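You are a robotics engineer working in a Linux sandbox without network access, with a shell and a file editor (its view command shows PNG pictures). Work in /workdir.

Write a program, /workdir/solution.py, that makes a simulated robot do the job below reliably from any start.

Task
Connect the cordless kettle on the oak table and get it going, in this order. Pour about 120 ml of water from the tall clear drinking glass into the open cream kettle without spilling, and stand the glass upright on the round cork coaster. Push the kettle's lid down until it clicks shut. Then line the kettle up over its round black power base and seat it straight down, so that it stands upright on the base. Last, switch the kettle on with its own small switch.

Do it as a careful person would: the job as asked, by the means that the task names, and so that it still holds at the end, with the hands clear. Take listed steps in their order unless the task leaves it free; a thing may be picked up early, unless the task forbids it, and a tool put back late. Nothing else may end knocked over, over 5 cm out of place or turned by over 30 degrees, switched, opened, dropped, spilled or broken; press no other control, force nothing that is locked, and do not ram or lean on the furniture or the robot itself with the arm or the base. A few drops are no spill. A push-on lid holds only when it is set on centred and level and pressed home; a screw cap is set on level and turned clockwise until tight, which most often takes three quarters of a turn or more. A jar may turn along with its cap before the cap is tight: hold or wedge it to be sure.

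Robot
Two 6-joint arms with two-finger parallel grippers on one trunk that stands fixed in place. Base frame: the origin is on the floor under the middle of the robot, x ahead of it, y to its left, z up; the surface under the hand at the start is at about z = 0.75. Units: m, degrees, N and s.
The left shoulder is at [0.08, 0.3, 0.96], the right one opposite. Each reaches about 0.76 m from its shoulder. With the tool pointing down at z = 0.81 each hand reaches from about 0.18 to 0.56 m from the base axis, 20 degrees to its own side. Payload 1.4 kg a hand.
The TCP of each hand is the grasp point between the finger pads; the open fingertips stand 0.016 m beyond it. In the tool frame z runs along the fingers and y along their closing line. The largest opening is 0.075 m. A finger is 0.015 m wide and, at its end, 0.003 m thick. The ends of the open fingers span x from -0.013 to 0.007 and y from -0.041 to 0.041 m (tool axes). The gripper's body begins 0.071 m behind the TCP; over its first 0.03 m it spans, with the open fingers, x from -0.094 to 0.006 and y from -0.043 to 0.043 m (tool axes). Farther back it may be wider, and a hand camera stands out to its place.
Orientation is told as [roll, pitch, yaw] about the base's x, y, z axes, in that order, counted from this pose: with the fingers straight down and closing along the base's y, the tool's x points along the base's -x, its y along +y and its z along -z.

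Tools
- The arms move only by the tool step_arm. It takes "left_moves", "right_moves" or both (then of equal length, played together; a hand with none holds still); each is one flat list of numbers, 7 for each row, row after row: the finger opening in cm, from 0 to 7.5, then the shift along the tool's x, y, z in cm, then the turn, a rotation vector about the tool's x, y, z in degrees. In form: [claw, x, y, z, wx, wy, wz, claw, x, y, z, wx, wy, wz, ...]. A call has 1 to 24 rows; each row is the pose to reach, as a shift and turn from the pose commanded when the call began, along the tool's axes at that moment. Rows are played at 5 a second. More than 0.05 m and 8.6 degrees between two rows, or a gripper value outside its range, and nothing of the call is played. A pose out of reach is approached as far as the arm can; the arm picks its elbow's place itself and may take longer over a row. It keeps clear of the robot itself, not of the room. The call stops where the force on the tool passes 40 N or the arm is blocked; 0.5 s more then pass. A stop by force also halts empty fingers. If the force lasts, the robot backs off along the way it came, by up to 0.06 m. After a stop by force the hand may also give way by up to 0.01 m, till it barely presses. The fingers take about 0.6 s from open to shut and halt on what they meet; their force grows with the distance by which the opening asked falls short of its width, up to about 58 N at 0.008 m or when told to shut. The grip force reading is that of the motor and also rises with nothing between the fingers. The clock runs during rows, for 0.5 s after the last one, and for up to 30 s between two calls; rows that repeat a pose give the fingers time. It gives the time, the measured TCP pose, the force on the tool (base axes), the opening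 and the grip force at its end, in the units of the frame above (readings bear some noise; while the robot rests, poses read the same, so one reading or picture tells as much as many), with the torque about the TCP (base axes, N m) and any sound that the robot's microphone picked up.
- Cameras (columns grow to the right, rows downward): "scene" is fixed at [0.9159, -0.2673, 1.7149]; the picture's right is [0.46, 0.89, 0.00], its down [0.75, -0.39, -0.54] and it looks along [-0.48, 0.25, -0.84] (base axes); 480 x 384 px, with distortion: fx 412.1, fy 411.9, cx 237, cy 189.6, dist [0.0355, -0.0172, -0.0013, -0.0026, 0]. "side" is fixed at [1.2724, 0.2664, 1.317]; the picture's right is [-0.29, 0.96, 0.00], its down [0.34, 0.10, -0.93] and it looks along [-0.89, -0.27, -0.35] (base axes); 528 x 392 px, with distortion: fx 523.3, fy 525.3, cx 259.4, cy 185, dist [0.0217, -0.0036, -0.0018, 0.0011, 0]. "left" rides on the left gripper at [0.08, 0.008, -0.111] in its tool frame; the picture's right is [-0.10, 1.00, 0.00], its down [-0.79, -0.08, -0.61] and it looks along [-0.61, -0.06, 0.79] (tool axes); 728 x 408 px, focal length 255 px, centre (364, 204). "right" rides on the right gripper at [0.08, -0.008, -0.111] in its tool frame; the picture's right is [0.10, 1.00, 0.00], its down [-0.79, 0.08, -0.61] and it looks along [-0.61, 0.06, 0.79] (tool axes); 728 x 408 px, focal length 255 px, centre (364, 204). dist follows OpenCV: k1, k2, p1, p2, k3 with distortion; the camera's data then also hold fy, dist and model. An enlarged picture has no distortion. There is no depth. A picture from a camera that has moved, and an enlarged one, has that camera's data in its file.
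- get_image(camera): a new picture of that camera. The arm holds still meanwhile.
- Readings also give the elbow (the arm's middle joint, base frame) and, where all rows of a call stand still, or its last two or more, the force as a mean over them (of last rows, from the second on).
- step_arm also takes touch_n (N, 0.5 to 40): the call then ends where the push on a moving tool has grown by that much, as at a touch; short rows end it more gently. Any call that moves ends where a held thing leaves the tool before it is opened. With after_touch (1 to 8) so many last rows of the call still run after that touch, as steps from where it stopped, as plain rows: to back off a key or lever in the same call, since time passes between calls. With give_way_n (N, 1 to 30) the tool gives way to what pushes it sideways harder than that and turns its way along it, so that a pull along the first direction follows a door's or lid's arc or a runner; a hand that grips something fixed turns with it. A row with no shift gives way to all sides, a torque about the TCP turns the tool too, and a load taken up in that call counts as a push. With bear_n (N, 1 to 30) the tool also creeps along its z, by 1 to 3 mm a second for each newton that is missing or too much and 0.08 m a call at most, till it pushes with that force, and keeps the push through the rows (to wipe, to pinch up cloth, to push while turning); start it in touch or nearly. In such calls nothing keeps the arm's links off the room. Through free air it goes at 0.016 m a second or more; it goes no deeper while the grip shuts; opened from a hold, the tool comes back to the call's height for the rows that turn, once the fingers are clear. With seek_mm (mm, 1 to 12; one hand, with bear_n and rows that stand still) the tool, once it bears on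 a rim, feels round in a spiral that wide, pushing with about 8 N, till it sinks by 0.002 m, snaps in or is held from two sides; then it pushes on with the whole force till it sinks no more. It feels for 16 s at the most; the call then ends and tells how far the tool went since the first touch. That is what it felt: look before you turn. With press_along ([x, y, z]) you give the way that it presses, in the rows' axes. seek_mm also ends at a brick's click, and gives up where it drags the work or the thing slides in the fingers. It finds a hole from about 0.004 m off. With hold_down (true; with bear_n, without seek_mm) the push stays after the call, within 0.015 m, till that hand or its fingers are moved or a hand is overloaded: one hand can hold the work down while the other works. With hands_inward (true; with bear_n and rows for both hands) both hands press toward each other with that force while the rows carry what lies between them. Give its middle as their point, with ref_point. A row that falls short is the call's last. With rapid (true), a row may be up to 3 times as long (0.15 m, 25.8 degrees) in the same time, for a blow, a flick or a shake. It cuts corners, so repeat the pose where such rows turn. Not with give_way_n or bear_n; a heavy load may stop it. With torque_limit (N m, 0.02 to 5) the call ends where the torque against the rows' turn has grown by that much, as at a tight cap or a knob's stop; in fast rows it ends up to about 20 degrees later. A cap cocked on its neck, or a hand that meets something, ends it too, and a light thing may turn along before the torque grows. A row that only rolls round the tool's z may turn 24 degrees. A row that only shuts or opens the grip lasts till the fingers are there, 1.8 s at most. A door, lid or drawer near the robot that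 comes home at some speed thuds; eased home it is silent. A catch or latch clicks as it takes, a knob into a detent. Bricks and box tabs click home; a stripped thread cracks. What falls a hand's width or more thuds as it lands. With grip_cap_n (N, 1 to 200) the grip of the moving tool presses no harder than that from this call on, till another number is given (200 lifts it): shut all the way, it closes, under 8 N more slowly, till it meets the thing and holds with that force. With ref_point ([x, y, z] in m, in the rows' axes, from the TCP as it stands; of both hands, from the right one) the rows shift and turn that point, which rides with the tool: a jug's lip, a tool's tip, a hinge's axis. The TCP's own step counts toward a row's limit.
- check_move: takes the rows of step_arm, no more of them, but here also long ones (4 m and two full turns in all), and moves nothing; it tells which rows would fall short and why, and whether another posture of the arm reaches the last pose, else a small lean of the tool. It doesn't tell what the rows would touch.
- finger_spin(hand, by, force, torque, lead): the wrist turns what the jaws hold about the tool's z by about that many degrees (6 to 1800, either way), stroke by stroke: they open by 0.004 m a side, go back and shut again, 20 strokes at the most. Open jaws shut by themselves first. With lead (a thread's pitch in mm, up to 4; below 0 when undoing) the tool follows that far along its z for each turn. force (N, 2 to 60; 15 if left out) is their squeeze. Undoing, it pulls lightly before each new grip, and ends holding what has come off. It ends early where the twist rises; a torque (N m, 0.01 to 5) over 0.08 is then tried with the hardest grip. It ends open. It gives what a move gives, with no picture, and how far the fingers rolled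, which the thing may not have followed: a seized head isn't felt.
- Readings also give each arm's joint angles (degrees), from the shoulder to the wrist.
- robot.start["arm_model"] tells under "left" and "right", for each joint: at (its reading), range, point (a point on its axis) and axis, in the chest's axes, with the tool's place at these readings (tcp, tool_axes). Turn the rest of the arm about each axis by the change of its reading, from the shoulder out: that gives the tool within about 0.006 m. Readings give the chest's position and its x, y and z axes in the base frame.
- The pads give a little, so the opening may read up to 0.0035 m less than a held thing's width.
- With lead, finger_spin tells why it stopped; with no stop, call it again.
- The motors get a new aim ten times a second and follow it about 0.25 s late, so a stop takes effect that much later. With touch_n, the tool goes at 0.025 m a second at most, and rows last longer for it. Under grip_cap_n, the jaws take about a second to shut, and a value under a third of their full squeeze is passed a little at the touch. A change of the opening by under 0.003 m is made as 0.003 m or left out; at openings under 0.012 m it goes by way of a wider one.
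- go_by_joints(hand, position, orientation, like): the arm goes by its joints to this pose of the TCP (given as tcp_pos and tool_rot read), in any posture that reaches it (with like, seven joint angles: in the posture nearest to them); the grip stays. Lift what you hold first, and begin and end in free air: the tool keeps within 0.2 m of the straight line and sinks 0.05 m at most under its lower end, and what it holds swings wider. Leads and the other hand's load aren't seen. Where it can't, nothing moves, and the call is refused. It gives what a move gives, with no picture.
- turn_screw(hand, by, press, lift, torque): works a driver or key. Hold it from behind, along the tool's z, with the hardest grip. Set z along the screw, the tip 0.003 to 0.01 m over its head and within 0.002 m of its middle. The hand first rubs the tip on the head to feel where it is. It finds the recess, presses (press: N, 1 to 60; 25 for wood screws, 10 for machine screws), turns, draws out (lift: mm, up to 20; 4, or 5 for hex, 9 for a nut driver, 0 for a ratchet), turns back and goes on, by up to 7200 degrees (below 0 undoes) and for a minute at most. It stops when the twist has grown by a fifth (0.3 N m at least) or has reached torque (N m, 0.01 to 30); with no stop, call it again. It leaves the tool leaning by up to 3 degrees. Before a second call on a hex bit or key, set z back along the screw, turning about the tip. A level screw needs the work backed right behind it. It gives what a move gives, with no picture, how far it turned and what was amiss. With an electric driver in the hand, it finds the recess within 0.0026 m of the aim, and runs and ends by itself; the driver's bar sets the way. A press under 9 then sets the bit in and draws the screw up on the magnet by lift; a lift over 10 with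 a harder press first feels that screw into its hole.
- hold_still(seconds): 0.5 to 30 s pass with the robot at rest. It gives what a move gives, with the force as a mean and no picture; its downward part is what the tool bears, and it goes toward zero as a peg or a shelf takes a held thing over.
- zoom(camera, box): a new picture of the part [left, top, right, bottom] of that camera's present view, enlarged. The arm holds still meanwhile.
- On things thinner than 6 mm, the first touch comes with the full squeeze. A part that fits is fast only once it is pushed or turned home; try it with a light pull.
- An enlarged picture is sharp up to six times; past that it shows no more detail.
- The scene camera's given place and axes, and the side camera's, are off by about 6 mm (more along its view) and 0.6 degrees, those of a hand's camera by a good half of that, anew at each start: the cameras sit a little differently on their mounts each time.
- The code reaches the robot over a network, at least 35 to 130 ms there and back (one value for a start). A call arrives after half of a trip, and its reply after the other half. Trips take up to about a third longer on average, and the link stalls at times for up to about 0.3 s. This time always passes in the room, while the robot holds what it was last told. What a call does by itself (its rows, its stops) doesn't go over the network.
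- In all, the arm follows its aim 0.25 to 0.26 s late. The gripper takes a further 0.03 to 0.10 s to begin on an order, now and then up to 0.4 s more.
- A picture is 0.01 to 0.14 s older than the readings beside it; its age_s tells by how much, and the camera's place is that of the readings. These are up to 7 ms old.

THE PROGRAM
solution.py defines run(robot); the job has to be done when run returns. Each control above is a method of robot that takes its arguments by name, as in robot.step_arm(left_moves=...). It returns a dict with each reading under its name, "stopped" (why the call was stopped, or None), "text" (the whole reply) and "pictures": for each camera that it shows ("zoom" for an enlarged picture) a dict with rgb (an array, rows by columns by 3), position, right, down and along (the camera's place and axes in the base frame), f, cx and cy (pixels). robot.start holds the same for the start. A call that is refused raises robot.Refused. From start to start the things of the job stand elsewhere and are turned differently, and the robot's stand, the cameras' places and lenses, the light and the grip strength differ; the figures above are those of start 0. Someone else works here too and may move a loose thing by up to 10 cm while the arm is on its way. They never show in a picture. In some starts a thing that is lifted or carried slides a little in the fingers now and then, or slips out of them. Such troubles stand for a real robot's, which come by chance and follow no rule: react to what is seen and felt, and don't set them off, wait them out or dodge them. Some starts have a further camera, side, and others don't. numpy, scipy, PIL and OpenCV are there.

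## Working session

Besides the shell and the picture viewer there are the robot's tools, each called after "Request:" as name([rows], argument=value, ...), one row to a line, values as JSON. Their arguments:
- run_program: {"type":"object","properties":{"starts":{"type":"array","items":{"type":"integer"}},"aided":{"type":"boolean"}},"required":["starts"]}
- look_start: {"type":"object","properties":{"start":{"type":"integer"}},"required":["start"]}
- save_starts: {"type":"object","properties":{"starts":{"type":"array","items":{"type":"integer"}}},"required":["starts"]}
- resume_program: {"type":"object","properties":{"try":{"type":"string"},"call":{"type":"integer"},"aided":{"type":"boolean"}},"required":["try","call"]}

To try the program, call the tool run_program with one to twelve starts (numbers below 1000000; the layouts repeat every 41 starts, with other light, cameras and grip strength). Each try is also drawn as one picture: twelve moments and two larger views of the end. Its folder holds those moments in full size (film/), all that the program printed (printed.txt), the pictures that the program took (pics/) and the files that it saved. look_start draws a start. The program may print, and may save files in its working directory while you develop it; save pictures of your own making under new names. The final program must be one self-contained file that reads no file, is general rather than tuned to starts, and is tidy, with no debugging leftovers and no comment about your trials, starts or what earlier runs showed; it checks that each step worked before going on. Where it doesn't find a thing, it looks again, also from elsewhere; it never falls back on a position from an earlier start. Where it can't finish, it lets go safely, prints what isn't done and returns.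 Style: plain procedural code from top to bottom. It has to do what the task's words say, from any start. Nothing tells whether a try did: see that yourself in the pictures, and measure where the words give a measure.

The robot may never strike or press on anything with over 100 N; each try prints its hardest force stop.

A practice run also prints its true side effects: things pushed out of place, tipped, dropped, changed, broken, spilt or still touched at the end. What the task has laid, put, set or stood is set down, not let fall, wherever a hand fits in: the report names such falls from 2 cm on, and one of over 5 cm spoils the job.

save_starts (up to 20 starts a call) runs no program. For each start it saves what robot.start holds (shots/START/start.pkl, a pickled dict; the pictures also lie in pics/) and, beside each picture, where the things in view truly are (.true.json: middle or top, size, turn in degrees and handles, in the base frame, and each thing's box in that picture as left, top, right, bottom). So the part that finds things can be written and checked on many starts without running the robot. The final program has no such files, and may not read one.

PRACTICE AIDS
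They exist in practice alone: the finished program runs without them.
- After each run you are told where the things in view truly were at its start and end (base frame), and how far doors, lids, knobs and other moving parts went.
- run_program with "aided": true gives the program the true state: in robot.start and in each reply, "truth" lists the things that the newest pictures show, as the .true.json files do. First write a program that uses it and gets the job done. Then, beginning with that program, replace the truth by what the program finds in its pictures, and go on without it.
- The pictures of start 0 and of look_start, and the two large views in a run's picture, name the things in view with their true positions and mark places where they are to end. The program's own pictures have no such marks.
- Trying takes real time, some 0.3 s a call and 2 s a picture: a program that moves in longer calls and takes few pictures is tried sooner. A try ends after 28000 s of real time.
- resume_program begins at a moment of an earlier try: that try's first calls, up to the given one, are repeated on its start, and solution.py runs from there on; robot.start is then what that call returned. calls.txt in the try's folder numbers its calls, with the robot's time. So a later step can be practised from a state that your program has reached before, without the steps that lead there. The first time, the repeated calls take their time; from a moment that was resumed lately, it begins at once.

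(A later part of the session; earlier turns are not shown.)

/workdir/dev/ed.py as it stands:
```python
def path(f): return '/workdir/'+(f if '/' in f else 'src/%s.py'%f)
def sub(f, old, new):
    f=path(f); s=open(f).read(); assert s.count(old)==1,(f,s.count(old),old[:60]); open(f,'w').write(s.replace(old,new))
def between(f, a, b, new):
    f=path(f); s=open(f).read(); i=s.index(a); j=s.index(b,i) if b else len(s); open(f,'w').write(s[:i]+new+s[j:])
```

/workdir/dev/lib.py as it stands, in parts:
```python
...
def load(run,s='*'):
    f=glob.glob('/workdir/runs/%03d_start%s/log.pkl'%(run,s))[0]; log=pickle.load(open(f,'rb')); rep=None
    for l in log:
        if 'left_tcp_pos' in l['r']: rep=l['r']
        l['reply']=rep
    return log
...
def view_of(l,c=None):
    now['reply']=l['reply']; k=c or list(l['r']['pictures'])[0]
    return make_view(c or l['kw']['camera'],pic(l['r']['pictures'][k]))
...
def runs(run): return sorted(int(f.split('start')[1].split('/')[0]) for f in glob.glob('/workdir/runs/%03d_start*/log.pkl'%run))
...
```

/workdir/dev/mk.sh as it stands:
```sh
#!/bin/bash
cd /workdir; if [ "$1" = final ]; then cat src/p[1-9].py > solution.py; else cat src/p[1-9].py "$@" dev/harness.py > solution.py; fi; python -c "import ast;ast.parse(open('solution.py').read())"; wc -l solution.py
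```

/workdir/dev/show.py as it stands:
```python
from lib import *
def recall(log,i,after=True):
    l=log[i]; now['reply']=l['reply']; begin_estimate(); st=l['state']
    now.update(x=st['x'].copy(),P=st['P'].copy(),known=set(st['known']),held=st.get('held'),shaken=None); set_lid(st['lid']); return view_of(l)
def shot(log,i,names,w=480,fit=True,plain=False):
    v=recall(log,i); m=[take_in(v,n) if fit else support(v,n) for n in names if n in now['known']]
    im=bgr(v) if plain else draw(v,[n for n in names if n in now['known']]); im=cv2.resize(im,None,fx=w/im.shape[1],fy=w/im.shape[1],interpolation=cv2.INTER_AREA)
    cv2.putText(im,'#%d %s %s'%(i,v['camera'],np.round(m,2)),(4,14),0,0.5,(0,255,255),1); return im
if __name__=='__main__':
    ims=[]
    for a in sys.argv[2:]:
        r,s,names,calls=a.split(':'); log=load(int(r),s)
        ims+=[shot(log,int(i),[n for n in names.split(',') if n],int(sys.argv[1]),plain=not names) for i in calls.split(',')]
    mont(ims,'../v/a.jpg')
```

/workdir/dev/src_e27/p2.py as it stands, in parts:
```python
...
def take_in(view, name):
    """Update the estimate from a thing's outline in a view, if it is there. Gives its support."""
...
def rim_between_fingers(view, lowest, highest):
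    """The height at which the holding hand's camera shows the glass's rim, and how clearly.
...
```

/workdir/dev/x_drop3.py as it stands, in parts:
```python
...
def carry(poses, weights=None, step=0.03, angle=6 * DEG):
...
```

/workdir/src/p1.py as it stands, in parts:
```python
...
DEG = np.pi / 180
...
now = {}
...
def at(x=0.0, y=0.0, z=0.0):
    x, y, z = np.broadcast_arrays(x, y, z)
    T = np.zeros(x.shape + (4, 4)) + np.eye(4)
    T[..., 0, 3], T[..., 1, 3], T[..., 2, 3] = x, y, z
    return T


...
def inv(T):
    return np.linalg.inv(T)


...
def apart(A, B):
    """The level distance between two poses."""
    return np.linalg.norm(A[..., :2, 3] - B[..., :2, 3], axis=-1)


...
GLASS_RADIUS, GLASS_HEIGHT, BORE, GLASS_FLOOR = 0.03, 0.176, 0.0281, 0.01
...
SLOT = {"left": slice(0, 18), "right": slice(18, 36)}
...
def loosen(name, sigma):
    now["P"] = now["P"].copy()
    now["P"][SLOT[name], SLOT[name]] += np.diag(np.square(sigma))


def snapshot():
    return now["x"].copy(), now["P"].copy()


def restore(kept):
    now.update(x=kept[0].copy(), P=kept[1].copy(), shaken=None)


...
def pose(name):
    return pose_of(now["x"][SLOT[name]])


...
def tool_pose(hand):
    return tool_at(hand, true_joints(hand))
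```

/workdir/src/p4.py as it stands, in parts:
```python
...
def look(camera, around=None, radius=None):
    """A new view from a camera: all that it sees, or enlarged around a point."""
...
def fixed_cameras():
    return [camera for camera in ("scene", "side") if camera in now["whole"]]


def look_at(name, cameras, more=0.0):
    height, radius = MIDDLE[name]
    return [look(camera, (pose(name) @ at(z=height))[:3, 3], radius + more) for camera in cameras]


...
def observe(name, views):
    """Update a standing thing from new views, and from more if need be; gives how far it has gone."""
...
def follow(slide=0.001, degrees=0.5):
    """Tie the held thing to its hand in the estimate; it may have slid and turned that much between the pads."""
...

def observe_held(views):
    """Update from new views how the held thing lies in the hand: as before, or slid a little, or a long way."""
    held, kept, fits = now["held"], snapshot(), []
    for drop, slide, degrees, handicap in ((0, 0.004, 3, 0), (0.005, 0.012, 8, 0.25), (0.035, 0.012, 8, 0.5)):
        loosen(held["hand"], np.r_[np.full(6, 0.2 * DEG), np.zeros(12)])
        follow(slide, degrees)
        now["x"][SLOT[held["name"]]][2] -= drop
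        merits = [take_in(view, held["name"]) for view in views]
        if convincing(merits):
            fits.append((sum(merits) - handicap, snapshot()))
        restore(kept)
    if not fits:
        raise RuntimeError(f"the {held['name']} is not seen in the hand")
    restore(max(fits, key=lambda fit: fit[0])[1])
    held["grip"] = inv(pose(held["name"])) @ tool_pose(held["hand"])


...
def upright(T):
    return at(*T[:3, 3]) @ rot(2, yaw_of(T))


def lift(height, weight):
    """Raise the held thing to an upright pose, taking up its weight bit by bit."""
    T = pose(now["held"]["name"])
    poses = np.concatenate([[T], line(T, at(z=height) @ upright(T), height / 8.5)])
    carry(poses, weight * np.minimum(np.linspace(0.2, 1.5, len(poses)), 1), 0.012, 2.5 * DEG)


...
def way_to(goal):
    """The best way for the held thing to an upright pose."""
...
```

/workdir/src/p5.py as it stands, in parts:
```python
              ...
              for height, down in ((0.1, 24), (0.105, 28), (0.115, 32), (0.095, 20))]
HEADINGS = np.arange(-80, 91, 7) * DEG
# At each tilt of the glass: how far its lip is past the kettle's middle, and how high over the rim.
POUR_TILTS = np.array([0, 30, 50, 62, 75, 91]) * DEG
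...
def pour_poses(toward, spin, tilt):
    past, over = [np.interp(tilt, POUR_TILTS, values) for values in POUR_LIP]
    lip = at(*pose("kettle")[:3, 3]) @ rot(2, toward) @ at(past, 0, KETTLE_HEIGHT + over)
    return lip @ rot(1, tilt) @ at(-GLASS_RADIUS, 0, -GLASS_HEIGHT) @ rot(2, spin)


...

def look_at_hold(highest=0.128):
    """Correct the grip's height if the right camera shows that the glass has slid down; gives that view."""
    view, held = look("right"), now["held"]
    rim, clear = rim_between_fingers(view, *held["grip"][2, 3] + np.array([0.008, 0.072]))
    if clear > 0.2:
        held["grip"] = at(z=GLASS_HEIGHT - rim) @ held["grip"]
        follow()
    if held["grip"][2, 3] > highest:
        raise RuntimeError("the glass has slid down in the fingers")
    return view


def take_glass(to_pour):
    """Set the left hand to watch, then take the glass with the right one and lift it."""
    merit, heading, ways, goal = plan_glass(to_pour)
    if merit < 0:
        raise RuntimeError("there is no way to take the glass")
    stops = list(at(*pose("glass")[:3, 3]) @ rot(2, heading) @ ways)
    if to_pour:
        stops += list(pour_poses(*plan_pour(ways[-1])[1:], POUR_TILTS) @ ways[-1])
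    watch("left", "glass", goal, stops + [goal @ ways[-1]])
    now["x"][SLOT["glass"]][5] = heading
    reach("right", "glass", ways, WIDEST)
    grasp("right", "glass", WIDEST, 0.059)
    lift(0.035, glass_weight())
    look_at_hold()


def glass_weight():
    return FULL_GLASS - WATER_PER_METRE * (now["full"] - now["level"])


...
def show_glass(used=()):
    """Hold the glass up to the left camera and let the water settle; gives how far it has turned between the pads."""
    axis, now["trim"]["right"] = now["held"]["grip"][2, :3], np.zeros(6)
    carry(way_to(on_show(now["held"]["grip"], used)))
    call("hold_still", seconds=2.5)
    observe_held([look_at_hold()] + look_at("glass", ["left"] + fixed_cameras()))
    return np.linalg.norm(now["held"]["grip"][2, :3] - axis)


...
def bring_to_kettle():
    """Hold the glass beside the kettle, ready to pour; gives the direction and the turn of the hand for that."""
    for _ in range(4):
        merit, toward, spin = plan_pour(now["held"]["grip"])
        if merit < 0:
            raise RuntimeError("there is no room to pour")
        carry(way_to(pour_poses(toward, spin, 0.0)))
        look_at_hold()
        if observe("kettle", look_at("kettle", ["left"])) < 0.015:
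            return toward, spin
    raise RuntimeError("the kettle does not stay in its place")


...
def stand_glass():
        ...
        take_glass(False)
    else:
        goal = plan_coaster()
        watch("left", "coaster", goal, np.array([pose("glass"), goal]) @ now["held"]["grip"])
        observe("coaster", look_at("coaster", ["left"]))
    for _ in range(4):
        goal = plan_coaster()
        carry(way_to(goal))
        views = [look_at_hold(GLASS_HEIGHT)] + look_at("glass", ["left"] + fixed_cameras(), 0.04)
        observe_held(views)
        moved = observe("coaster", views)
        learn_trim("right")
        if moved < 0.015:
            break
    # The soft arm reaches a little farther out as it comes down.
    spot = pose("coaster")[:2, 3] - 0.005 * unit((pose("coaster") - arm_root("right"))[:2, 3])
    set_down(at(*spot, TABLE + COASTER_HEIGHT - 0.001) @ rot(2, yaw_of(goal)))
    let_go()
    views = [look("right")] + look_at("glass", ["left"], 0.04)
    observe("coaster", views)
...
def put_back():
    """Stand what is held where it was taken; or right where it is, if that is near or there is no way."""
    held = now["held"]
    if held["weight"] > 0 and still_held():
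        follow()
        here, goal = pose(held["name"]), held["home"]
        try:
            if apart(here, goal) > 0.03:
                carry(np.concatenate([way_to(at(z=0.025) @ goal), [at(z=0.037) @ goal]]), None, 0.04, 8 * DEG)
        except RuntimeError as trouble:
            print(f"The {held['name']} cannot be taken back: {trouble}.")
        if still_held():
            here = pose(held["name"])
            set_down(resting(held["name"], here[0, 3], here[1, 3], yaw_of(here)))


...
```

Request:
run_program(starts=[430672,646043,281585,204079,386454,743941,346168,526803], aided=true)

```text
start 430672: the program ran to its end; ended at 218 s after 194 calls; force stops 0; side effects: none; picture: runs/059_start430672/film.png
truly, at the start (base frame, m): tall glass middle [0.486, -0.117, 0.838], turned -151.0 degrees; kettle middle [0.523, 0.041, 0.848], turned 172.0 degrees; coaster middle [0.581, -0.295, 0.753], turned -94.0 degrees; kettle lid middle [0.501, 0.043, 1.006], turned to 81.8 degrees (shut 0.0, open 82.0); kettle base top [0.545, 0.313, 0.767], turned 65.0 degrees; kettle switch middle [0.512, 0.14, 0.772], turned to 0.0 degrees (shut 0.0, open 14.0); sugar bowl lid middle [0.43, -0.31, 0.826], turned 90.0 degrees; sugar bowl middle [0.43, -0.31, 0.782], turned 90.0 degrees; kettle base middle [0.545, 0.313, 0.761], turned 65.0 degrees; kettle base cord middle [0.468, 0.498, 0.773]; kettle plug middle [0.42, 0.558, 0.89], turned 0.0 degrees; water jug middle [0.45, -0.55, 0.855], turned 120.0 degrees; upholstery button middle [0.675, -0.34, 0.758], turned 90.0 degrees; upholstery button middle [0.67, -0.45, 0.758], turned 90.0 degrees; upholstery button middle [0.72, -0.4, 0.758], turned 90.0 degrees; iron plug middle [0.67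, 0.558, 0.89], turned 0.0 degrees
truly, at the end (base frame, m): tall glass middle [0.508, -0.11, 0.838], turned -155.0 degrees; kettle middle [0.455, 0.076, 0.848], turned 91.0 degrees; coaster middle [0.581, -0.295, 0.753], turned -94.0 degrees; kettle lid middle [0.454, 0.097, 1.006], turned to 81.9 degrees (shut 0.0, open 82.0); kettle base top [0.545, 0.313, 0.767], turned 65.0 degrees; kettle switch middle [0.551, 0.101, 0.772], turned to 0.0 degrees (shut 0.0, open 14.0); sugar bowl lid middle [0.43, -0.31, 0.826], turned 90.0 degrees; sugar bowl middle [0.43, -0.31, 0.782], turned 90.0 degrees; kettle plug middle [0.42, 0.558, 0.89], turned 0.0 degrees; water jug middle [0.45, -0.55, 0.855], turned 120.0 degrees; kettle base cord middle [0.468, 0.498, 0.773]; kettle base middle [0.545, 0.313, 0.761], turned 65.0 degrees
truly, parts that move: kettle lid turns from 0 (shut) to 82 (open) degrees: 81.8 at the start, 81.8 to 81.9 on the way, 81.9 at the end; kettle switch turns from 0 (shut) to 14 (open) degrees: 0 at the start, 0 to 0 on the way, 0 at the end; dial turns from 0 (shut) to 355 (open) degrees: 0 at the start, 0 to 0 on the way, 0 at the end; iron heat dial turns from 0 (shut) to 270 (open) degrees: 0 at the start, 0 to 0 on the way, 0 at the end
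All steps are done.
calls 194 sim 217.9 real 506 cpu 38 MB 273

start 646043: the program ran to its end; ended at 234 s after 193 calls; force stops 0; side effects: none; picture: runs/059_start646043/film.png
truly, at the start (base frame, m): tall glass middle [0.493, -0.153, 0.838], turned -103.0 degrees; kettle middle [0.532, 0.011, 0.848], turned 174.0 degrees; coaster middle [0.656, -0.29, 0.753], turned -175.0 degrees; kettle lid middle [0.51, 0.013, 1.006], turned to 81.8 degrees (shut 0.0, open 82.0); kettle base top [0.473, 0.271, 0.767], turned 95.0 degrees; kettle switch middle [0.517, 0.11, 0.772], turned to 0.0 degrees (shut 0.0, open 14.0); sugar bowl lid middle [0.48, -0.36, 0.826], turned 90.0 degrees; sugar bowl middle [0.48, -0.36, 0.782], turned 90.0 degrees; kettle base middle [0.473, 0.271, 0.761], turned 95.0 degrees; kettle base cord middle [0.441, 0.457, 0.773]; kettle plug middle [0.47, 0.508, 0.89], turned 0.0 degrees; water jug middle [0.5, -0.6, 0.855], turned 120.0 degrees; upholstery button middle [0.725, -0.39, 0.758], turned 90.0 degrees; iron plug middle [0.72, 0.508, 0.89], turned 0.0 degrees; upholstery button middle [0.72, -0.5, 0.758], turned 90.0 degrees; upholstery button middle [0.77, -0.45, 0.758], turned 90.0 degrees
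truly, at the end (base frame, m): tall glass middle [0.507, -0.15, 0.838], turned -107.0 degrees; kettle middle [0.485, 0.051, 0.848], turned 102.0 degrees; coaster middle [0.656, -0.29, 0.753], turned -175.0 degrees; kettle lid middle [0.48, 0.072, 1.006], turned to 81.8 degrees (shut 0.0, open 82.0); kettle base top [0.473, 0.271, 0.767], turned 95.0 degrees; kettle switch middle [0.574, 0.095, 0.772], turned to 0.0 degrees (shut 0.0, open 14.0); sugar bowl lid middle [0.48, -0.36, 0.826], turned 90.0 degrees; kettle plug middle [0.47, 0.508, 0.89], turned 0.0 degrees; sugar bowl middle [0.48, -0.36, 0.782], turned 90.0 degrees; kettle base middle [0.473, 0.271, 0.761], turned 95.0 degrees; kettle base cord middle [0.441, 0.457, 0.773]
truly, parts that move: kettle lid turns from 0 (shut) to 82 (open) degrees: 81.8 at the start, 81.8 to 81.8 on the way, 81.8 at the end; kettle switch turns from 0 (shut) to 14 (open) degrees: 0 at the start, 0 to 0 on the way, 0 at the end; iron heat dial turns from 0 (shut) to 270 (open) degrees: 0 at the start, 0 to 0 on the way, 0 at the end
All steps are done.
calls 193 sim 233.5 real 537 cpu 43 MB 275

start 281585: the program ran to its end; ended at 281 s after 236 calls; force stops 0; side effects: none; picture: runs/059_start281585/film.png
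truly, at the start (base frame, m): tall glass middle [0.39, -0.12, 0.838], turned -10.0 degrees; kettle middle [0.567, 0.051, 0.848], turned -90.0 degrees; coaster middle [0.596, -0.152, 0.753], turned -170.0 degrees; kettle lid middle [0.568, 0.029, 1.006], turned to 81.8 degrees (shut 0.0, open 82.0); kettle base top [0.431, 0.411, 0.767], turned -33.0 degrees; kettle switch middle [0.471, 0.026, 0.772], turned to 0.0 degrees (shut 0.0, open 14.0); sugar bowl lid middle [0.43, -0.31, 0.826], turned 90.0 degrees; sugar bowl middle [0.43, -0.31, 0.782], turned 90.0 degrees; kettle base middle [0.431, 0.411, 0.761], turned -33.0 degrees; kettle base cord middle [0.487, 0.49, 0.779]; kettle plug middle [0.42, 0.558, 0.89], turned 0.0 degrees; water jug middle [0.45, -0.55, 0.855], turned 120.0 degrees; upholstery button middle [0.675, -0.34, 0.758], turned 90.0 degrees; upholstery button middle [0.67, -0.45, 0.758], turned 90.0 degrees; upholstery button middle [0.72, -0.4, 0.758], turned 90.0 degrees; iron plug middle [0.67, 0.558, 0.89], turned 0.0 degrees
truly, at the end (base frame, m): tall glass middle [0.416, -0.114, 0.838], turned -12.0 degrees; kettle middle [0.477, 0.073, 0.848], turned 99.0 degrees; coaster middle [0.596, -0.152, 0.753], turned -170.0 degrees; kettle lid middle [0.473, 0.095, 1.006], turned to 81.9 degrees (shut 0.0, open 82.0); kettle base top [0.431, 0.411, 0.767], turned -33.0 degrees; kettle switch middle [0.569, 0.112, 0.772], turned to 0.0 degrees (shut 0.0, open 14.0); sugar bowl lid middle [0.43, -0.31, 0.826], turned 90.0 degrees; sugar bowl middle [0.43, -0.31, 0.782], turned 90.0 degrees; kettle plug middle [0.42, 0.558, 0.89], turned 0.0 degrees; kettle base middle [0.431, 0.411, 0.761], turned -33.0 degrees; water jug middle [0.45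, -0.55, 0.855], turned 120.0 degrees; kettle base cord middle [0.487, 0.49, 0.779]
truly, parts that move: kettle lid turns from 0 (shut) to 82 (open) degrees: 81.8 at the start, 81.8 to 82 on the way, 81.9 at the end; kettle switch turns from 0 (shut) to 14 (open) degrees: 0 at the start, 0 to 0 on the way, 0 at the end; dial turns from 0 (shut) to 355 (open) degrees: 0 at the start, 0 to 0 on the way, 0 at the end; iron heat dial turns from 0 (shut) to 270 (open) degrees: 0 at the start, 0 to 0 on the way, 0 at the end
All steps are done.
calls 236 sim 281.2 real 639 cpu 49 MB 274

start 204079: the program ran to its end; ended at 231 s after 196 calls; force stops 0; side effects: none; picture: runs/059_start204079/film.png
truly, at the start (base frame, m): tall glass middle [0.371, -0.224, 0.838], turned -23.0 degrees; kettle middle [0.479, -0.011, 0.848], turned 81.0 degrees; coaster middle [0.506, -0.332, 0.753], turned 87.0 degrees; kettle lid middle [0.482, 0.011, 1.006], turned to 81.8 degrees (shut 0.0, open 82.0); kettle base top [0.424, 0.23, 0.767], turned -7.0 degrees; kettle switch middle [0.578, -0.002, 0.772], turned to 0.0 degrees (shut 0.0, open 14.0); kettle base cord middle [0.444, 0.383, 0.798]; sugar bowl lid middle [0.38, -0.36, 0.826], turned 90.0 degrees; kettle base middle [0.424, 0.23, 0.761], turned -7.0 degrees; sugar bowl middle [0.38, -0.36, 0.782], turned 90.0 degrees; upholstery button middle [0.625, -0.39, 0.758], turned 90.0 degrees; kettle plug middle [0.37, 0.508, 0.89], turned 0.0 degrees; upholstery button middle [0.67, -0.45, 0.758], turned 90.0 degrees; upholstery button middle [0.62, -0.5, 0.758], turned 90.0 degrees; iron plug middle [0.62, 0.508, 0.89], turned 0.0 degrees; armrest cover middle [0.77, -0.166, 0.765], its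 own corners [[0.894, -0.323, 0.765], [0.893, -0.029, 0.765], [0.666, -0.019, 0.769], [0.666, -0.311, 0.766]], 100% lying open
truly, at the end (base frame, m): tall glass middle [0.39, -0.213, 0.838], turned -136.0 degrees; kettle middle [0.473, 0.03, 0.848], turned 94.0 degrees; coaster middle [0.506, -0.332, 0.753], turned 87.0 degrees; kettle lid middle [0.471, 0.052, 1.006], turned to 81.8 degrees (shut 0.0, open 82.0); kettle base top [0.424, 0.23, 0.767], turned -7.0 degrees; kettle switch middle [0.568, 0.06, 0.772], turned to 0.0 degrees (shut 0.0, open 14.0); sugar bowl lid middle [0.38, -0.36, 0.826], turned 90.0 degrees; kettle plug middle [0.37, 0.508, 0.89], turned 0.0 degrees; sugar bowl middle [0.38, -0.36, 0.782], turned 90.0 degrees; kettle base cord middle [0.444, 0.383, 0.798]; kettle base middle [0.424, 0.23, 0.761], turned -7.0 degrees; water jug middle [0.4, -0.6, 0.855], turned 120.0 degrees
truly, parts that move: kettle lid turns from 0 (shut) to 82 (open) degrees: 81.8 at the start, 81.8 to 81.8 on the way, 81.8 at the end; kettle switch turns from 0 (shut) to 14 (open) degrees: 0 at the start, 0 to 0 on the way, 0 at the end; iron heat dial turns from 0 (shut) to 270 (open) degrees: 0 at the start, 0 to 0 on the way, 0 at the end
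All steps are done.
calls 196 sim 230.8 real 500 cpu 37 MB 279

start 386454: the program ran to its end; ended at 232 s after 206 calls; force stops 0; side effects: none; picture: runs/059_start386454/film.png
truly, at the start (base frame, m): tall glass middle [0.342, -0.243, 0.838], turned 51.0 degrees; kettle middle [0.502, 0.007, 0.848], turned -163.0 degrees; coaster middle [0.543, -0.234, 0.753], turned 143.0 degrees; kettle lid middle [0.481, 0.0, 1.006], turned to 81.8 degrees (shut 0.0, open 82.0); kettle base top [0.51, 0.313, 0.767], turned 2.0 degrees; kettle switch middle [0.45, 0.092, 0.772], turned to 0.0 degrees (shut 0.0, open 14.0); sugar bowl lid middle [0.38, -0.36, 0.826], turned 90.0 degrees; sugar bowl middle [0.38, -0.36, 0.782], turned 90.0 degrees; kettle base middle [0.51, 0.313, 0.761], turned 2.0 degrees; kettle base cord middle [0.486, 0.433, 0.797]; upholstery button middle [0.625, -0.39, 0.758], turned 90.0 degrees; iron plug middle [0.62, 0.508, 0.89], turned 0.0 degrees; water jug middle [0.4, -0.6, 0.855], turned 120.0 degrees; upholstery button middle [0.62, -0.5, 0.758], turned 90.0 degrees; upholstery button middle [0.67, -0.45, 0.758], turned 90.0 degrees; lid middle [0.66, -0.6, 0.839], turned 90.0 degrees
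truly, at the end (base frame, m): tall glass middle [0.345, -0.232, 0.838], turned 52.0 degrees; kettle middle [0.486, 0.056, 0.848], turned 104.0 degrees; coaster middle [0.543, -0.234, 0.753], turned 143.0 degrees; kettle lid middle [0.48, 0.077, 1.006], turned to 81.8 degrees (shut 0.0, open 82.0); kettle base top [0.51, 0.313, 0.767], turned 2.0 degrees; kettle switch middle [0.574, 0.103, 0.772], turned to 0.0 degrees (shut 0.0, open 14.0); sugar bowl lid middle [0.38, -0.36, 0.826], turned 90.0 degrees; kettle plug middle [0.37, 0.508, 0.89], turned 0.0 degrees; sugar bowl middle [0.38, -0.36, 0.782], turned 90.0 degrees; kettle base cord middle [0.486, 0.433, 0.797]; kettle base middle [0.51, 0.313, 0.761], turned 2.0 degrees; water jug middle [0.4, -0.6, 0.855], turned 120.0 degrees
truly, parts that move: kettle lid turns from 0 (shut) to 82 (open) degrees: 81.8 at the start, 81.8 to 81.9 on the way, 81.8 at the end; kettle switch turns from 0 (shut) to 14 (open) degrees: 0 at the start, 0 to 0 on the way, 0 at the end; iron heat dial turns from 0 (shut) to 270 (open) degrees: 0 at the start, 0 to 0 on the way, 0 at the end
skip the right arm stopped: stopped in row 5 (right hand): the held thing left the tool; the commanded pose is now the measured one
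skip the glass has slipped from the fingers
All steps are done.
calls 206 sim 231.9 real 521 cpu 47 MB 276

start 743941: the program ran to its end; ended at 261 s after 215 calls; force stops 0; side effects: none; picture: runs/059_start743941/film.png
truly, at the start (base frame, m): tall glass middle [0.483, -0.263, 0.838], turned 168.0 degrees; kettle middle [0.532, 0.006, 0.848], turned -18.0 degrees; coaster middle [0.644, -0.334, 0.753], turned -90.0 degrees; kettle lid middle [0.553, 0.0, 1.006], turned to 81.8 degrees (shut 0.0, open 82.0); kettle base top [0.524, 0.286, 0.767], turned 28.0 degrees; kettle switch middle [0.525, -0.093, 0.772], turned to 0.0 degrees (shut 0.0, open 14.0); kettle base middle [0.524, 0.286, 0.761], turned 28.0 degrees; sugar bowl lid middle [0.48, -0.36, 0.826], turned 90.0 degrees; kettle plug middle [0.47, 0.508, 0.89], turned 0.0 degrees; sugar bowl middle [0.48, -0.36, 0.782], turned 90.0 degrees; kettle base cord middle [0.52, 0.455, 0.774]; water jug middle [0.5, -0.6, 0.855], turned 120.0 degrees; iron plug middle [0.72, 0.508, 0.89], turned 0.0 degrees; upholstery button middle [0.725, -0.39, 0.758], turned 90.0 degrees
truly, at the end (base frame, m): tall glass middle [0.471, -0.269, 0.838], turned 171.0 degrees; kettle middle [0.483, 0.05, 0.848], turned 91.0 degrees; coaster middle [0.644, -0.334, 0.753], turned -90.0 degrees; kettle lid middle [0.482, 0.072, 1.006], turned to 81.8 degrees (shut 0.0, open 82.0); kettle base top [0.524, 0.286, 0.767], turned 28.0 degrees; kettle switch middle [0.579, 0.076, 0.772], turned to 0.0 degrees (shut 0.0, open 14.0); sugar bowl lid middle [0.48, -0.36, 0.826], turned 90.0 degrees; kettle plug middle [0.47, 0.508, 0.89], turned 0.0 degrees; sugar bowl middle [0.48, -0.36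, 0.782], turned 90.0 degrees; kettle base middle [0.524, 0.286, 0.761], turned 28.0 degrees; kettle base cord middle [0.52, 0.455, 0.774]
truly, parts that move: kettle lid turns from 0 (shut) to 82 (open) degrees: 81.8 at the start, 81.8 to 82 on the way, 81.8 at the end; kettle switch turns from 0 (shut) to 14 (open) degrees: 0 at the start, 0 to 0 on the way, 0 at the end; iron heat dial turns from 0 (shut) to 270 (open) degrees: 0 at the start, 0 to 0 on the way, 0 at the end
All steps are done.
calls 215 sim 260.6 real 477 cpu 42 MB 281

start 346168: the program ran to its end; ended at 267 s after 229 calls; force stops 0; side effects: none; picture: runs/059_start346168/film.png
truly, at the start (base frame, m): tall glass middle [0.491, -0.224, 0.838], turned -97.0 degrees; kettle middle [0.557, -0.059, 0.848], turned 7.0 degrees; coaster middle [0.616, -0.227, 0.753], turned 16.0 degrees; kettle lid middle [0.579, -0.056, 1.006], turned to 81.8 degrees (shut 0.0, open 82.0); kettle base top [0.602, 0.279, 0.767], turned 102.0 degrees; kettle switch middle [0.593, -0.152, 0.772], turned to 0.0 degrees (shut 0.0, open 14.0); kettle base cord middle [0.497, 0.417, 0.775]; kettle plug middle [0.52, 0.458, 0.89], turned 0.0 degrees; kettle base middle [0.602, 0.279, 0.761], turned 102.0 degrees; sugar bowl lid middle [0.53, -0.41, 0.826], turned 90.0 degrees; sugar bowl middle [0.53, -0.41, 0.782], turned 90.0 degrees; iron plug middle [0.77, 0.458, 0.89], turned 0.0 degrees; water jug middle [0.55, -0.65, 0.855], turned 120.0 degrees
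truly, at the end (base frame, m): tall glass middle [0.52, -0.223, 0.838], turned -101.0 degrees; kettle middle [0.476, 0.052, 0.848], turned 92.0 degrees; coaster middle [0.616, -0.227, 0.753], turned 16.0 degrees; kettle lid middle [0.475, 0.074, 1.006], turned to 81.8 degrees (shut 0.0, open 82.0); kettle base top [0.602, 0.279, 0.767], turned 102.0 degrees; kettle switch middle [0.571, 0.08, 0.772], turned to 0.0 degrees (shut 0.0, open 14.0); kettle plug middle [0.52, 0.458, 0.89], turned 0.0 degrees; sugar bowl lid middle [0.53, -0.41, 0.826], turned 90.0 degrees; kettle base cord middle [0.497, 0.417, 0.775]; sugar bowl middle [0.53, -0.41, 0.782], turned 90.0 degrees
truly, parts that move: kettle lid turns from 0 (shut) to 82 (open) degrees: 81.8 at the start, 81.7 to 81.9 on the way, 81.8 at the end; kettle switch turns from 0 (shut) to 14 (open) degrees: 0 at the start, 0 to 0 on the way, 0 at the end; iron heat dial turns from 0 (shut) to 270 (open) degrees: 0 at the start, 0 to 0 on the way, 0 at the end
Trouble with collect: the kettle is not where it was.
All steps are done.
calls 229 sim 266.8 real 624 cpu 73 MB 287

start 526803: the program ran to its end; ended at 248 s after 215 calls; force stops 0; side effects: none; picture: runs/059_start526803/film.png
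truly, at the start (base frame, m): tall glass middle [0.406, -0.14, 0.838], turned -165.0 degrees; kettle middle [0.527, 0.016, 0.848], turned -171.0 degrees; coaster middle [0.585, -0.234, 0.753], turned 73.0 degrees; kettle lid middle [0.506, 0.013, 1.006], turned to 81.8 degrees (shut 0.0, open 82.0); kettle base top [0.44, 0.246, 0.767], turned 99.0 degrees; kettle switch middle [0.489, 0.108, 0.772], turned to 0.0 degrees (shut 0.0, open 14.0); sugar bowl lid middle [0.43, -0.31, 0.826], turned 90.0 degrees; sugar bowl middle [0.43, -0.31, 0.782], turned 90.0 degrees; kettle base middle [0.44, 0.246, 0.761], turned 99.0 degrees; kettle base cord middle [0.395, 0.45, 0.779]; kettle plug middle [0.42, 0.558, 0.89], turned 0.0 degrees; water jug middle [0.45, -0.55, 0.855], turned 120.0 degrees; upholstery button middle [0.675, -0.34, 0.758], turned 90.0 degrees; upholstery button middle [0.67, -0.45, 0.758], turned 90.0 degrees; upholstery button middle [0.72, -0.4, 0.758], turned 90.0 degrees; iron plug middle [0.67, 0.558, 0.89], turned 0.0 degrees
truly, at the end (base frame, m): tall glass middle [0.425, -0.127, 0.838], turned -167.0 degrees; kettle middle [0.503, 0.057, 0.848], turned 105.0 degrees; coaster middle [0.585, -0.234, 0.753], turned 73.0 degrees; kettle lid middle [0.497, 0.078, 1.006], turned to 82.0 degrees (shut 0.0, open 82.0); kettle base top [0.44, 0.246, 0.767], turned 99.0 degrees; kettle switch middle [0.59, 0.105, 0.772], turned to 0.0 degrees (shut 0.0, open 14.0); sugar bowl lid middle [0.43, -0.31, 0.826], turned 90.0 degrees; sugar bowl middle [0.43, -0.31, 0.782], turned 90.0 degrees; kettle plug middle [0.42, 0.558, 0.89], turned 0.0 degrees; kettle base cord middle [0.395, 0.45, 0.779]; kettle base middle [0.44, 0.246, 0.761], turned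 99.0 degrees; water jug middle [0.45, -0.55, 0.855], turned 120.0 degrees
truly, parts that move: kettle lid turns from 0 (shut) to 82 (open) degrees: 81.8 at the start, 81.8 to 82 on the way, 82 at the end; kettle switch turns from 0 (shut) to 14 (open) degrees: 0 at the start, 0 to 0 on the way, 0 at the end; dial turns from 0 (shut) to 355 (open) degrees: 0 at the start, 0 to 0 on the way, 0 at the end; iron heat dial turns from 0 (shut) to 270 (open) degrees: 0 at the start, 0 to 0 on the way, 0 at the end
All steps are done.
calls 215 sim 248.1 real 545 cpu 48 MB 273
```

```bash
cd /workdir; dev/mk.sh final; cd dev; export OMP_NUM_THREADS=1 OPENBLAS_NUM_THREADS=1; cat > t_high.py <<'E'
from show import *
import copy
def fits(views,hyps):
    held,kept,res=now['held'],snapshot(),[]
    for drop,slide,degrees in hyps:
        loosen(held["hand"], np.r_[np.full(6, 0.2 * DEG), np.zeros(12)])
        follow(slide, degrees); now["x"][SLOT['glass']][2] -= drop
        m=[take_in(v,'glass') for v in views]
        res.append((m,(inv(pose('glass'))@tool_pose('right'))[2,3])); restore(kept)
    return res
HY=[(0,0.004,3),(0.005,0.012,8),(0.035,0.012,8),(0.065,0.012,8)]
def case(log,i):
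    v=recall(log,i); now['held']=dict(now['held']); g=now['held']['grip'][2,3]
    views=[v]; j=i+1
    while log[j]['name']=='zoom' and len(views)<4 and log[j]['kw']['camera'] not in [w['camera'] for w in views]: views.append(view_of(log[j])); j+=1
    t=log[j-1]['truth']['tall glass']; true=g+pose('glass')[2,3]-t['foot_top_z'][0]-0.03*np.sin(t['tilt']*DEG)
    rim=lambda a,b:(lambda r:(g+GLASS_HEIGHT-r[0],r[1]))(rim_between_fingers(v,g+a,g+b))
    return dict(g=g,true=true,old=rim(0.008,0.072),low=rim(-0.012,0.012),fits=fits(views,HY) if len(views)>1 else None,cams=[w['camera'] for w in views])
if __name__=='__main__':
    k=int(sys.argv[1]); out=[]
    for s in runs(59)[k::2]:
        log=load(59,s)
        for i,l in enumerate(log):
            if l['name']=='hold_still' and l['kw']['seconds']==0.55: out.append(dict(case(log,i+1),id=(59,s,i+1)))
    pickle.dump(out,open(f'/tmp/high{k}.pkl','wb'))
E
(python t_high.py 0 & python t_high.py 1; wait); python - <<'E'
import pickle,numpy as np
D=sum([pickle.load(open(f'/tmp/high{k}.pkl','rb')) for k in (0,1)],[])
for d in sorted(D,key=lambda d:d['true']):
    if d['true']>0.145: print(d['id'][1:],'%.0f'%(1000*d['true']),'old %.0f %.2f low %.0f %.2f |'%(1000*d['old'][0],d['old'][1],1000*d['low'][0],d['low'][1]),' '.join('%.0f:%.2f'%(1000*g,sum(m)) for m,g in d['fits']))
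E
```

```text
2008 solution.py
(386454, 115) 153 old 152 0.43 low 184 0.06 | 98:0.96 130:0.33 150:1.68 153:1.73
(646043, 108) 153 old 154 0.28 low 181 0.07 | 101:0.71 115:0.84 147:1.43 152:1.71
(646043, 101) 154 old 154 0.25 low 171 0.01 | 101:1.09 109:1.16 141:1.30 154:1.85
(386454, 129) 154 old 152 0.39 low 180 0.06 | 102:1.10 149:0.89 152:1.66 152:1.79
(430672, 109) 155 old 155 0.40 low 173 0.01 | 95:0.77 105:0.86 153:1.75 155:1.74
(386454, 122) 155 old 152 0.42 low 176 0.09 | 101:1.10 130:0.33 151:1.55 156:1.32
(743941, 122) 155 old 155 0.18 low 175 0.01 | 103:0.53 121:0.51 152:1.61 154:1.68
(430672, 102) 155 old 155 0.35 low 168 0.04 | 102:0.52 107:0.99 153:1.76 155:1.82
(743941, 129) 155 old 155 0.26 low 184 0.00 | 103:0.68 111:0.52 152:1.67 154:1.66
(743941, 115) 156 old 154 0.30 low 170 0.01 | 99:1.03 131:0.43 152:1.80 154:1.83
(646043, 94) 156 old 154 0.52 low 186 0.01 | 103:0.84 128:0.34 151:1.71 154:1.98
(346168, 144) 156 old 157 0.34 low 172 0.04 | 105:0.39 122:1.00 145:0.92 157:1.08
(281585, 151) 156 old 156 0.54 low 187 0.02 | 105:0.47 127:1.19 154:1.33 156:1.46
(526803, 130) 156 old 156 0.55 low 188 0.04 | 105:0.45 154:1.12 153:1.48 156:1.42
(526803, 123) 157 old 156 0.50 low 186 0.07 | 103:0.43 124:0.78 156:1.54 156:1.52
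(430672, 95) 157 old 155 0.49 low 167 0.03 | 101:0.71 141:0.78 145:0.23 155:1.66
(281585, 144) 157 old 156 0.57 low 174 0.02 | 107:0.58 114:1.12 154:1.37 156:1.40
(204079, 95) 157 old 157 0.29 low 173 -0.02 | 102:0.39 136:0.83 156:1.54 157:1.56
(346168, 137) 157 old 156 0.25 low 173 0.03 | 106:0.62 121:0.84 154:1.09 173:0.67
(526803, 116) 157 old 156 0.39 low 183 0.04 | 102:0.51 112:0.59 154:1.56 156:1.48
(281585, 137) 158 old 156 0.35 low 179 0.02 | 103:0.44 135:1.17 154:1.37 156:1.28
(346168, 130) 158 old 157 0.51 low 168 0.01 | 107:0.27 156:0.24 154:1.22 157:1.25
(204079, 109) 159 old 157 0.46 low 176 0.03 | 105:0.31 148:0.21 157:1.61 156:1.46
(204079, 102) 159 old 157 0.38 low 183 0.01 | 106:0.39 113:0.41 154:1.58 156:1.60
(386454, 153) 166 old 165 0.12 low 165 0.26 | 101:1.23 125:0.85 162:1.60 164:1.76
(386454, 167) 167 old 166 0.44 low 166 0.55 | 102:1.14 134:0.64 163:1.82 164:1.84
(204079, 134) 168 old 167 0.31 low 167 0.42 | 96:0.79 121:0.65 165:1.51 166:1.62
(204079, 141) 168 old 167 0.41 low 167 0.47 | 94:0.45 143:0.64 166:1.53 166:1.60
(646043, 145) 168 old 168 0.14 low 168 0.27 | 106:0.80 123:1.22 148:1.22 168:1.88
(430672, 146) 168 old 151 0.10 low 170 0.39 | 102:0.85 106:0.88 150:1.53 168:1.85
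(646043, 138) 169 old 149 0.04 low 169 0.25 | 95:0.36 124:0.96 148:1.22 167:1.93
(204079, 148) 169 old 167 0.42 low 167 0.54 | 93:0.52 133:0.67 165:1.59 167:1.60
(386454, 160) 169 old 165 0.40 low 165 0.44 | 93:0.98 150:0.99 146:1.08 164:1.74
(281585, 188) 169 old 168 0.27 low 169 0.63 | 106:0.41 148:0.86 166:1.03 167:1.45
(346168, 181) 169 old 151 0.11 low 170 0.32 | 96:0.34 129:0.95 150:1.05 168:1.24
(430672, 139) 170 old 151 0.12 low 169 0.41 | 102:0.76 106:0.85 149:1.55 168:1.77
(281585, 181) 170 old 168 0.47 low 168 0.64 | 93:0.36 148:0.83 166:1.44 167:1.38
(281585, 174) 170 old 168 0.17 low 169 0.31 | 97:0.16 115:0.81 146:1.20 167:1.34
(646043, 131) 170 old 168 0.17 low 169 0.55 | 104:0.58 141:1.07 166:1.91 166:1.93
(743941, 166) 170 old 148 0.11 low 169 0.27 | 103:0.11 122:0.65 144:0.95 167:1.71
(743941, 152) 170 old 168 0.01 low 169 0.31 | 105:1.16 128:0.88 153:0.59 167:1.86
(743941, 159) 170 old 147 0.09 low 169 0.28 | 102:-0.03 120:0.27 145:1.14 167:1.76
(526803, 167) 171 old 149 0.12 low 171 0.52 | 108:0.41 125:0.59 167:1.64 168:1.64
(430672, 132) 171 old 151 0.03 low 169 0.48 | 106:0.80 139:0.35 162:0.11 169:1.71
(346168, 174) 171 old 151 0.10 low 170 0.34 | 94:0.81 130:0.68 151:0.90 168:1.02
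(526803, 160) 172 old 149 0.12 low 171 0.53 | 108:0.62 149:1.02 131:0.61 169:1.69
(526803, 153) 172 old 149 0.05 low 171 0.39 | 109:0.43 129:0.71 147:1.04 168:1.54
(346168, 167) 172 old 152 0.12 low 170 0.58 | 97:0.14 152:0.71 168:1.23 169:1.30
(386454, 191) 173 old 158 0.04 low 173 0.23 | 94:1.32 108:0.75 130:0.85 171:1.70
(204079, 172) 175 old 113 0.03 low 175 0.40 | 99:0.85 122:1.03 157:0.83 174:1.67
(430672, 169) 175 old 158 0.02 low 173 0.54 | 97:1.01 107:0.50 165:0.39 172:1.63
(646043, 182) 176 old 160 0.01 low 176 0.23 | 102:0.87 124:1.09 139:1.01 174:1.84
(646043, 175) 176 old 161 0.02 low 176 0.28 | 95:1.09 125:0.93 133:1.01 174:1.88
(204079, 179) 176 old 154 0.11 low 174 0.41 | 98:0.58 99:0.53 153:1.13 173:1.66
(204079, 186) 176 old 155 0.13 low 175 0.49 | 98:0.55 125:0.51 151:0.93 173:1.45
(281585, 225) 176 old 160 0.14 low 176 0.59 | 95:0.58 124:0.54 159:0.87 175:1.43
(281585, 211) 177 old 159 0.14 low 175 0.41 | 96:0.56 93:0.93 147:0.83 174:1.33
(346168, 218) 177 old 161 0.10 low 176 0.25 | 98:0.61 124:0.77 139:0.74 175:1.09
(281585, 218) 177 old 161 0.11 low 177 0.52 | 96:0.60 128:0.97 160:0.83 174:1.41
(743941, 203) 177 old 158 0.14 low 176 0.32 | 102:0.29 120:0.62 153:0.81 174:1.76
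(346168, 204) 177 old 161 0.12 low 176 0.52 | 100:0.24 130:0.83 160:0.81 176:1.27
(526803, 204) 178 old 159 0.12 low 177 0.51 | 95:0.78 130:0.53 145:0.87 176:1.56
(346168, 211) 178 old 161 0.14 low 176 0.26 | 99:0.52 122:0.73 136:0.66 175:1.08
(743941, 196) 178 old 161 0.03 low 177 0.26 | 96:0.58 94:0.47 154:1.04 174:1.70
(743941, 189) 178 old 125 0.07 low 176 0.48 | 96:1.56 129:0.85 172:1.30 174:1.74
(526803, 197) 178 old 159 0.12 low 177 0.53 | 96:0.99 129:0.63 130:0.56 176:1.47
(526803, 190) 178 old 159 0.13 low 177 0.36 | 97:0.77 123:0.51 141:0.73 175:1.52
(646043, 168) 179 old 161 0.15 low 176 0.52 | 96:1.49 123:1.12 134:0.67 174:1.99
(430672, 176) 179 old 167 0.10 low 179 0.26 | 99:1.17 99:1.00 149:1.28 177:1.71
(430672, 183) 179 old 167 0.12 low 179 0.22 | 99:1.11 100:1.06 132:1.06 177:1.74
```

```bash
cd /workdir/dev; cp -r ../src src_e30; cat > e31.py <<'E'
from ed import *
sub('p4','''def observe_held(views):
    """Update from new views how the held thing lies in the hand: as before, or slid a little, or a long way."""
    held, kept, fits = now["held"], snapshot(), []
    for drop, slide, degrees, handicap in ((0, 0.004, 3, 0), (0.005, 0.012, 8, 0.25), (0.035, 0.012, 8, 0.5)):
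''','''def observe_held(views, *guesses):
    """Update from new views how the held thing lies in the hand: as before, or slid a little, or a long way."""
    held, kept, fits = now["held"], snapshot(), []
    for drop, slide, degrees, handicap in ((0, 0.004, 3, 0), (0.005, 0.012, 8, 0.25), (0.035, 0.012, 8, 0.5), *guesses):
''')
sub('p5','''def look_at_hold(highest=0.128):
    """Correct the grip's height if the right camera shows that the glass has slid down; gives that view."""
    view, held = look("right"), now["held"]
    rim, clear = rim_between_fingers(view, *held["grip"][2, 3] + np.array([0.008, 0.072]))
    if clear > 0.2:
        held["grip"] = at(z=GLASS_HEIGHT - rim) @ held["grip"]
        follow()
    if held["grip"][2, 3] > highest:
        raise RuntimeError("the glass has slid down in the fingers")
    return view
''','''def look_at_hold(all_round=False, more=0.0):
    """Correct the grip if the glass has slid down: by the right camera, or by all if asked or in doubt."""
    views, held = [look("right")], now["held"]
    rim, clear = rim_between_fingers(views[0], *held["grip"][2, 3] + np.array([0.008, 0.072]))
    if clear > 0.2:
        held["grip"] = at(z=GLASS_HEIGHT - rim) @ held["grip"]
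        follow()
    # At the fingertips the rim is seen edge-on and any straight line passes for it, so there it is only a hint.
    rim, clear = rim_between_fingers(views[0], *held["grip"][2, 3] + np.array([-0.009, 0.012]))
    if all_round or clear > 0.15 or held["grip"][2, 3] > HIGHEST_GRIP:
        views += look_at("glass", ["left"] + fixed_cameras(), more)
        observe_held(views, (GLASS_HEIGHT - rim, 0.012, 8, 0.1 if clear > 0.15 else 0.5))
    return views


def check_hold(all_round=False):
    look_at_hold(all_round)
    if now["held"]["grip"][2, 3] > HIGHEST_GRIP:
        raise RuntimeError("the glass has slid down in the fingers")
''')
sub('p5','''    lift(0.035, glass_weight())
    look_at_hold()
''','''    lift(0.035, glass_weight())
    check_hold()
''')
sub('p5','''    observe_held([look_at_hold()] + look_at("glass", ["left"] + fixed_cameras()))
''','''    check_hold(True)
''')
sub('p5','''        carry(way_to(pour_poses(toward, spin, 0.0)))
        look_at_hold()
''','''        carry(way_to(pour_poses(toward, spin, 0.0)))
        check_hold()
''')
sub('p5','''        views = [look_at_hold(GLASS_HEIGHT)] + look_at("glass", ["left"] + fixed_cameras(), 0.04)
        observe_held(views)
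        moved = observe("coaster", views)
''','''        moved = observe("coaster", look_at_hold(True, 0.04))
''')
sub('p5','''HEADINGS = np.arange(-80, 91, 7) * DEG
''','''HEADINGS, HIGHEST_GRIP = np.arange(-80, 91, 7) * DEG, 0.128
''')
sub('p5','''            if apart(here, goal) > 0.03:
                carry(np.concatenate(''','''            if apart(here, goal) > 0.03:
                if here[2, 3] < goal[2, 3] + 0.02:
                    carry([at(z=goal[2, 3] + 0.03 - here[2, 3]) @ upright(here)], None, 0.012, 2.5 * DEG)
                carry(np.concatenate(''')
E
python e31.py; cat > t_high2.py <<'E'
from show import *
def case(log,i):
    global look,look_at
    v=recall(log,i); now['held']=dict(now['held']); g=now['held']['grip'][2,3]
    views=[v]; j=i+1
    while j<len(log) and log[j]['name']=='zoom' and len(views)<4 and log[j]['kw']['camera'] not in [w['camera'] for w in views]: views.append(view_of(log[j])); j+=1
    t=log[j-1]['truth']['tall glass']; true=g+pose('glass')[2,3]-t['foot_top_z'][0]-0.03*np.sin(t['tilt']*DEG)
    hint=rim_between_fingers(v,g-0.009,g+0.012)[1]; got=None
    if len(views)>2:
        import lib
        lib.look=lambda *a:v; lib.look_at=lambda *a:views[1:]
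        try: look_at_hold(True); got=now['held']['grip'][2,3]
        except RuntimeError: got=-1
    return dict(g=g,true=true,hint=hint,got=got)
k=int(sys.argv[1]); out=[]
for f in sorted(glob.glob('/workdir/runs/0[45]*_start*/log.pkl'))[k::2]:
    r,s=int(f.split('/')[3][:3]),int(f.split('start')[1].split('/')[0]); log=load(r,s)
    for i,l in enumerate(log):
        h=l['state'].get('held') if l.get('state') else None
        if h and h['name']=='glass' and l['name']=='get_image' and l['kw'].get('camera')=='right' and 'tall glass' in l['truth']:
            if r<49 and not(log[i+1]['name']=='zoom'):
                v=recall(log,i); g=h['grip'][2,3]; out.append(dict(g=g,true=g,got=None,hint=rim_between_fingers(v,g-0.009,g+0.012)[1],id=(r,s,i))); continue
            out.append(dict(case(log,i),id=(r,s,i)))
pickle.dump(out,open(f'/tmp/high{k}.pkl','wb'))
E
export OMP_NUM_THREADS=1 OPENBLAS_NUM_THREADS=1; time (python t_high2.py 0 & python t_high2.py 1; wait); python - <<'E'
import pickle,numpy as np
D=sum([pickle.load(open(f'/tmp/high{k}.pkl','rb')) for k in (0,1)],[])
N=[d for d in D if d['id'][0]!=59]; S=[d for d in D if d['id'][0]==59]
print('nominal',len(N),'hinted',sum(d['hint']>0.15 for d in N),'fitted',sum(d['got'] is not None for d in N))
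print('bad nominal',[(d['id'],round(d['g'],3),round(d['true'],3),round(d['got'],3),round(d['hint'],2)) for d in N if d['got'] is not None and abs(d['got']-d['true'])>0.012])
print('slid',len(S),'bad',[(d['id'],round(d['true'],3),round(d['got'],3),round(d['hint'],2)) for d in S if d['got'] is not None and abs(d['got']-d['true'])>0.008])
print('unhinted long',[(d['id'],round(d['true'],3),round(d['hint'],2)) for d in S if d['true']>0.163 and d['hint']<=0.15])
E
```

```text
nominal 0 hinted 0 fitted 0
bad nominal []Traceback (most recent call last):
  File "/workdir/dev/t_high2.py", line 23, in <module>
    out.append(dict(case(log,i),id=(r,s,i)))
                    ~~~~^^^^^^^
  File "/workdir/dev/t_high2.py", line 12, in case
    try: look_at_hold(True); got=now['held']['grip'][2,3]
         ~~~~~~~~~~~~^^^^^^
  File "/workdir/src/p5.py", line 198, in look_at_hold
    views += look_at("glass", ["left"] + fixed_cameras(), more)
                                         ~~~~~~~~~~~~~^^
  File "/workdir/src/p4.py", line 36, in fixed_cameras
    return [camera for camera in ("scene", "side") if camera in now["whole"]]
                                                                ~~~^^^^^^^^^
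KeyError: 'whole'
Traceback (most recent call last):
  File "/workdir/dev/t_high2.py", line 23, in <module>
    out.append(dict(case(log,i),id=(r,s,i)))
                    ~~~~^^^^^^^
  File "/workdir/dev/t_high2.py", line 12, in case
    try: look_at_hold(True); got=now['held']['grip'][2,3]
         ~~~~~~~~~~~~^^^^^^
  File "/workdir/src/p5.py", line 198, in look_at_hold
    views += look_at("glass", ["left"] + fixed_cameras(), more)
                                         ~~~~~~~~~~~~~^^
  File "/workdir/src/p4.py", line 36, in fixed_cameras
    return [camera for camera in ("scene", "side") if camera in now["whole"]]
                                                                ~~~^^^^^^^^^
KeyError: 'whole'

real	0m3.229s
user	0m4.205s
sys	0m0.816s
Traceback (most recent call last):
  File "<stdin>", line 6, in <module>
KeyError: 'got'
```

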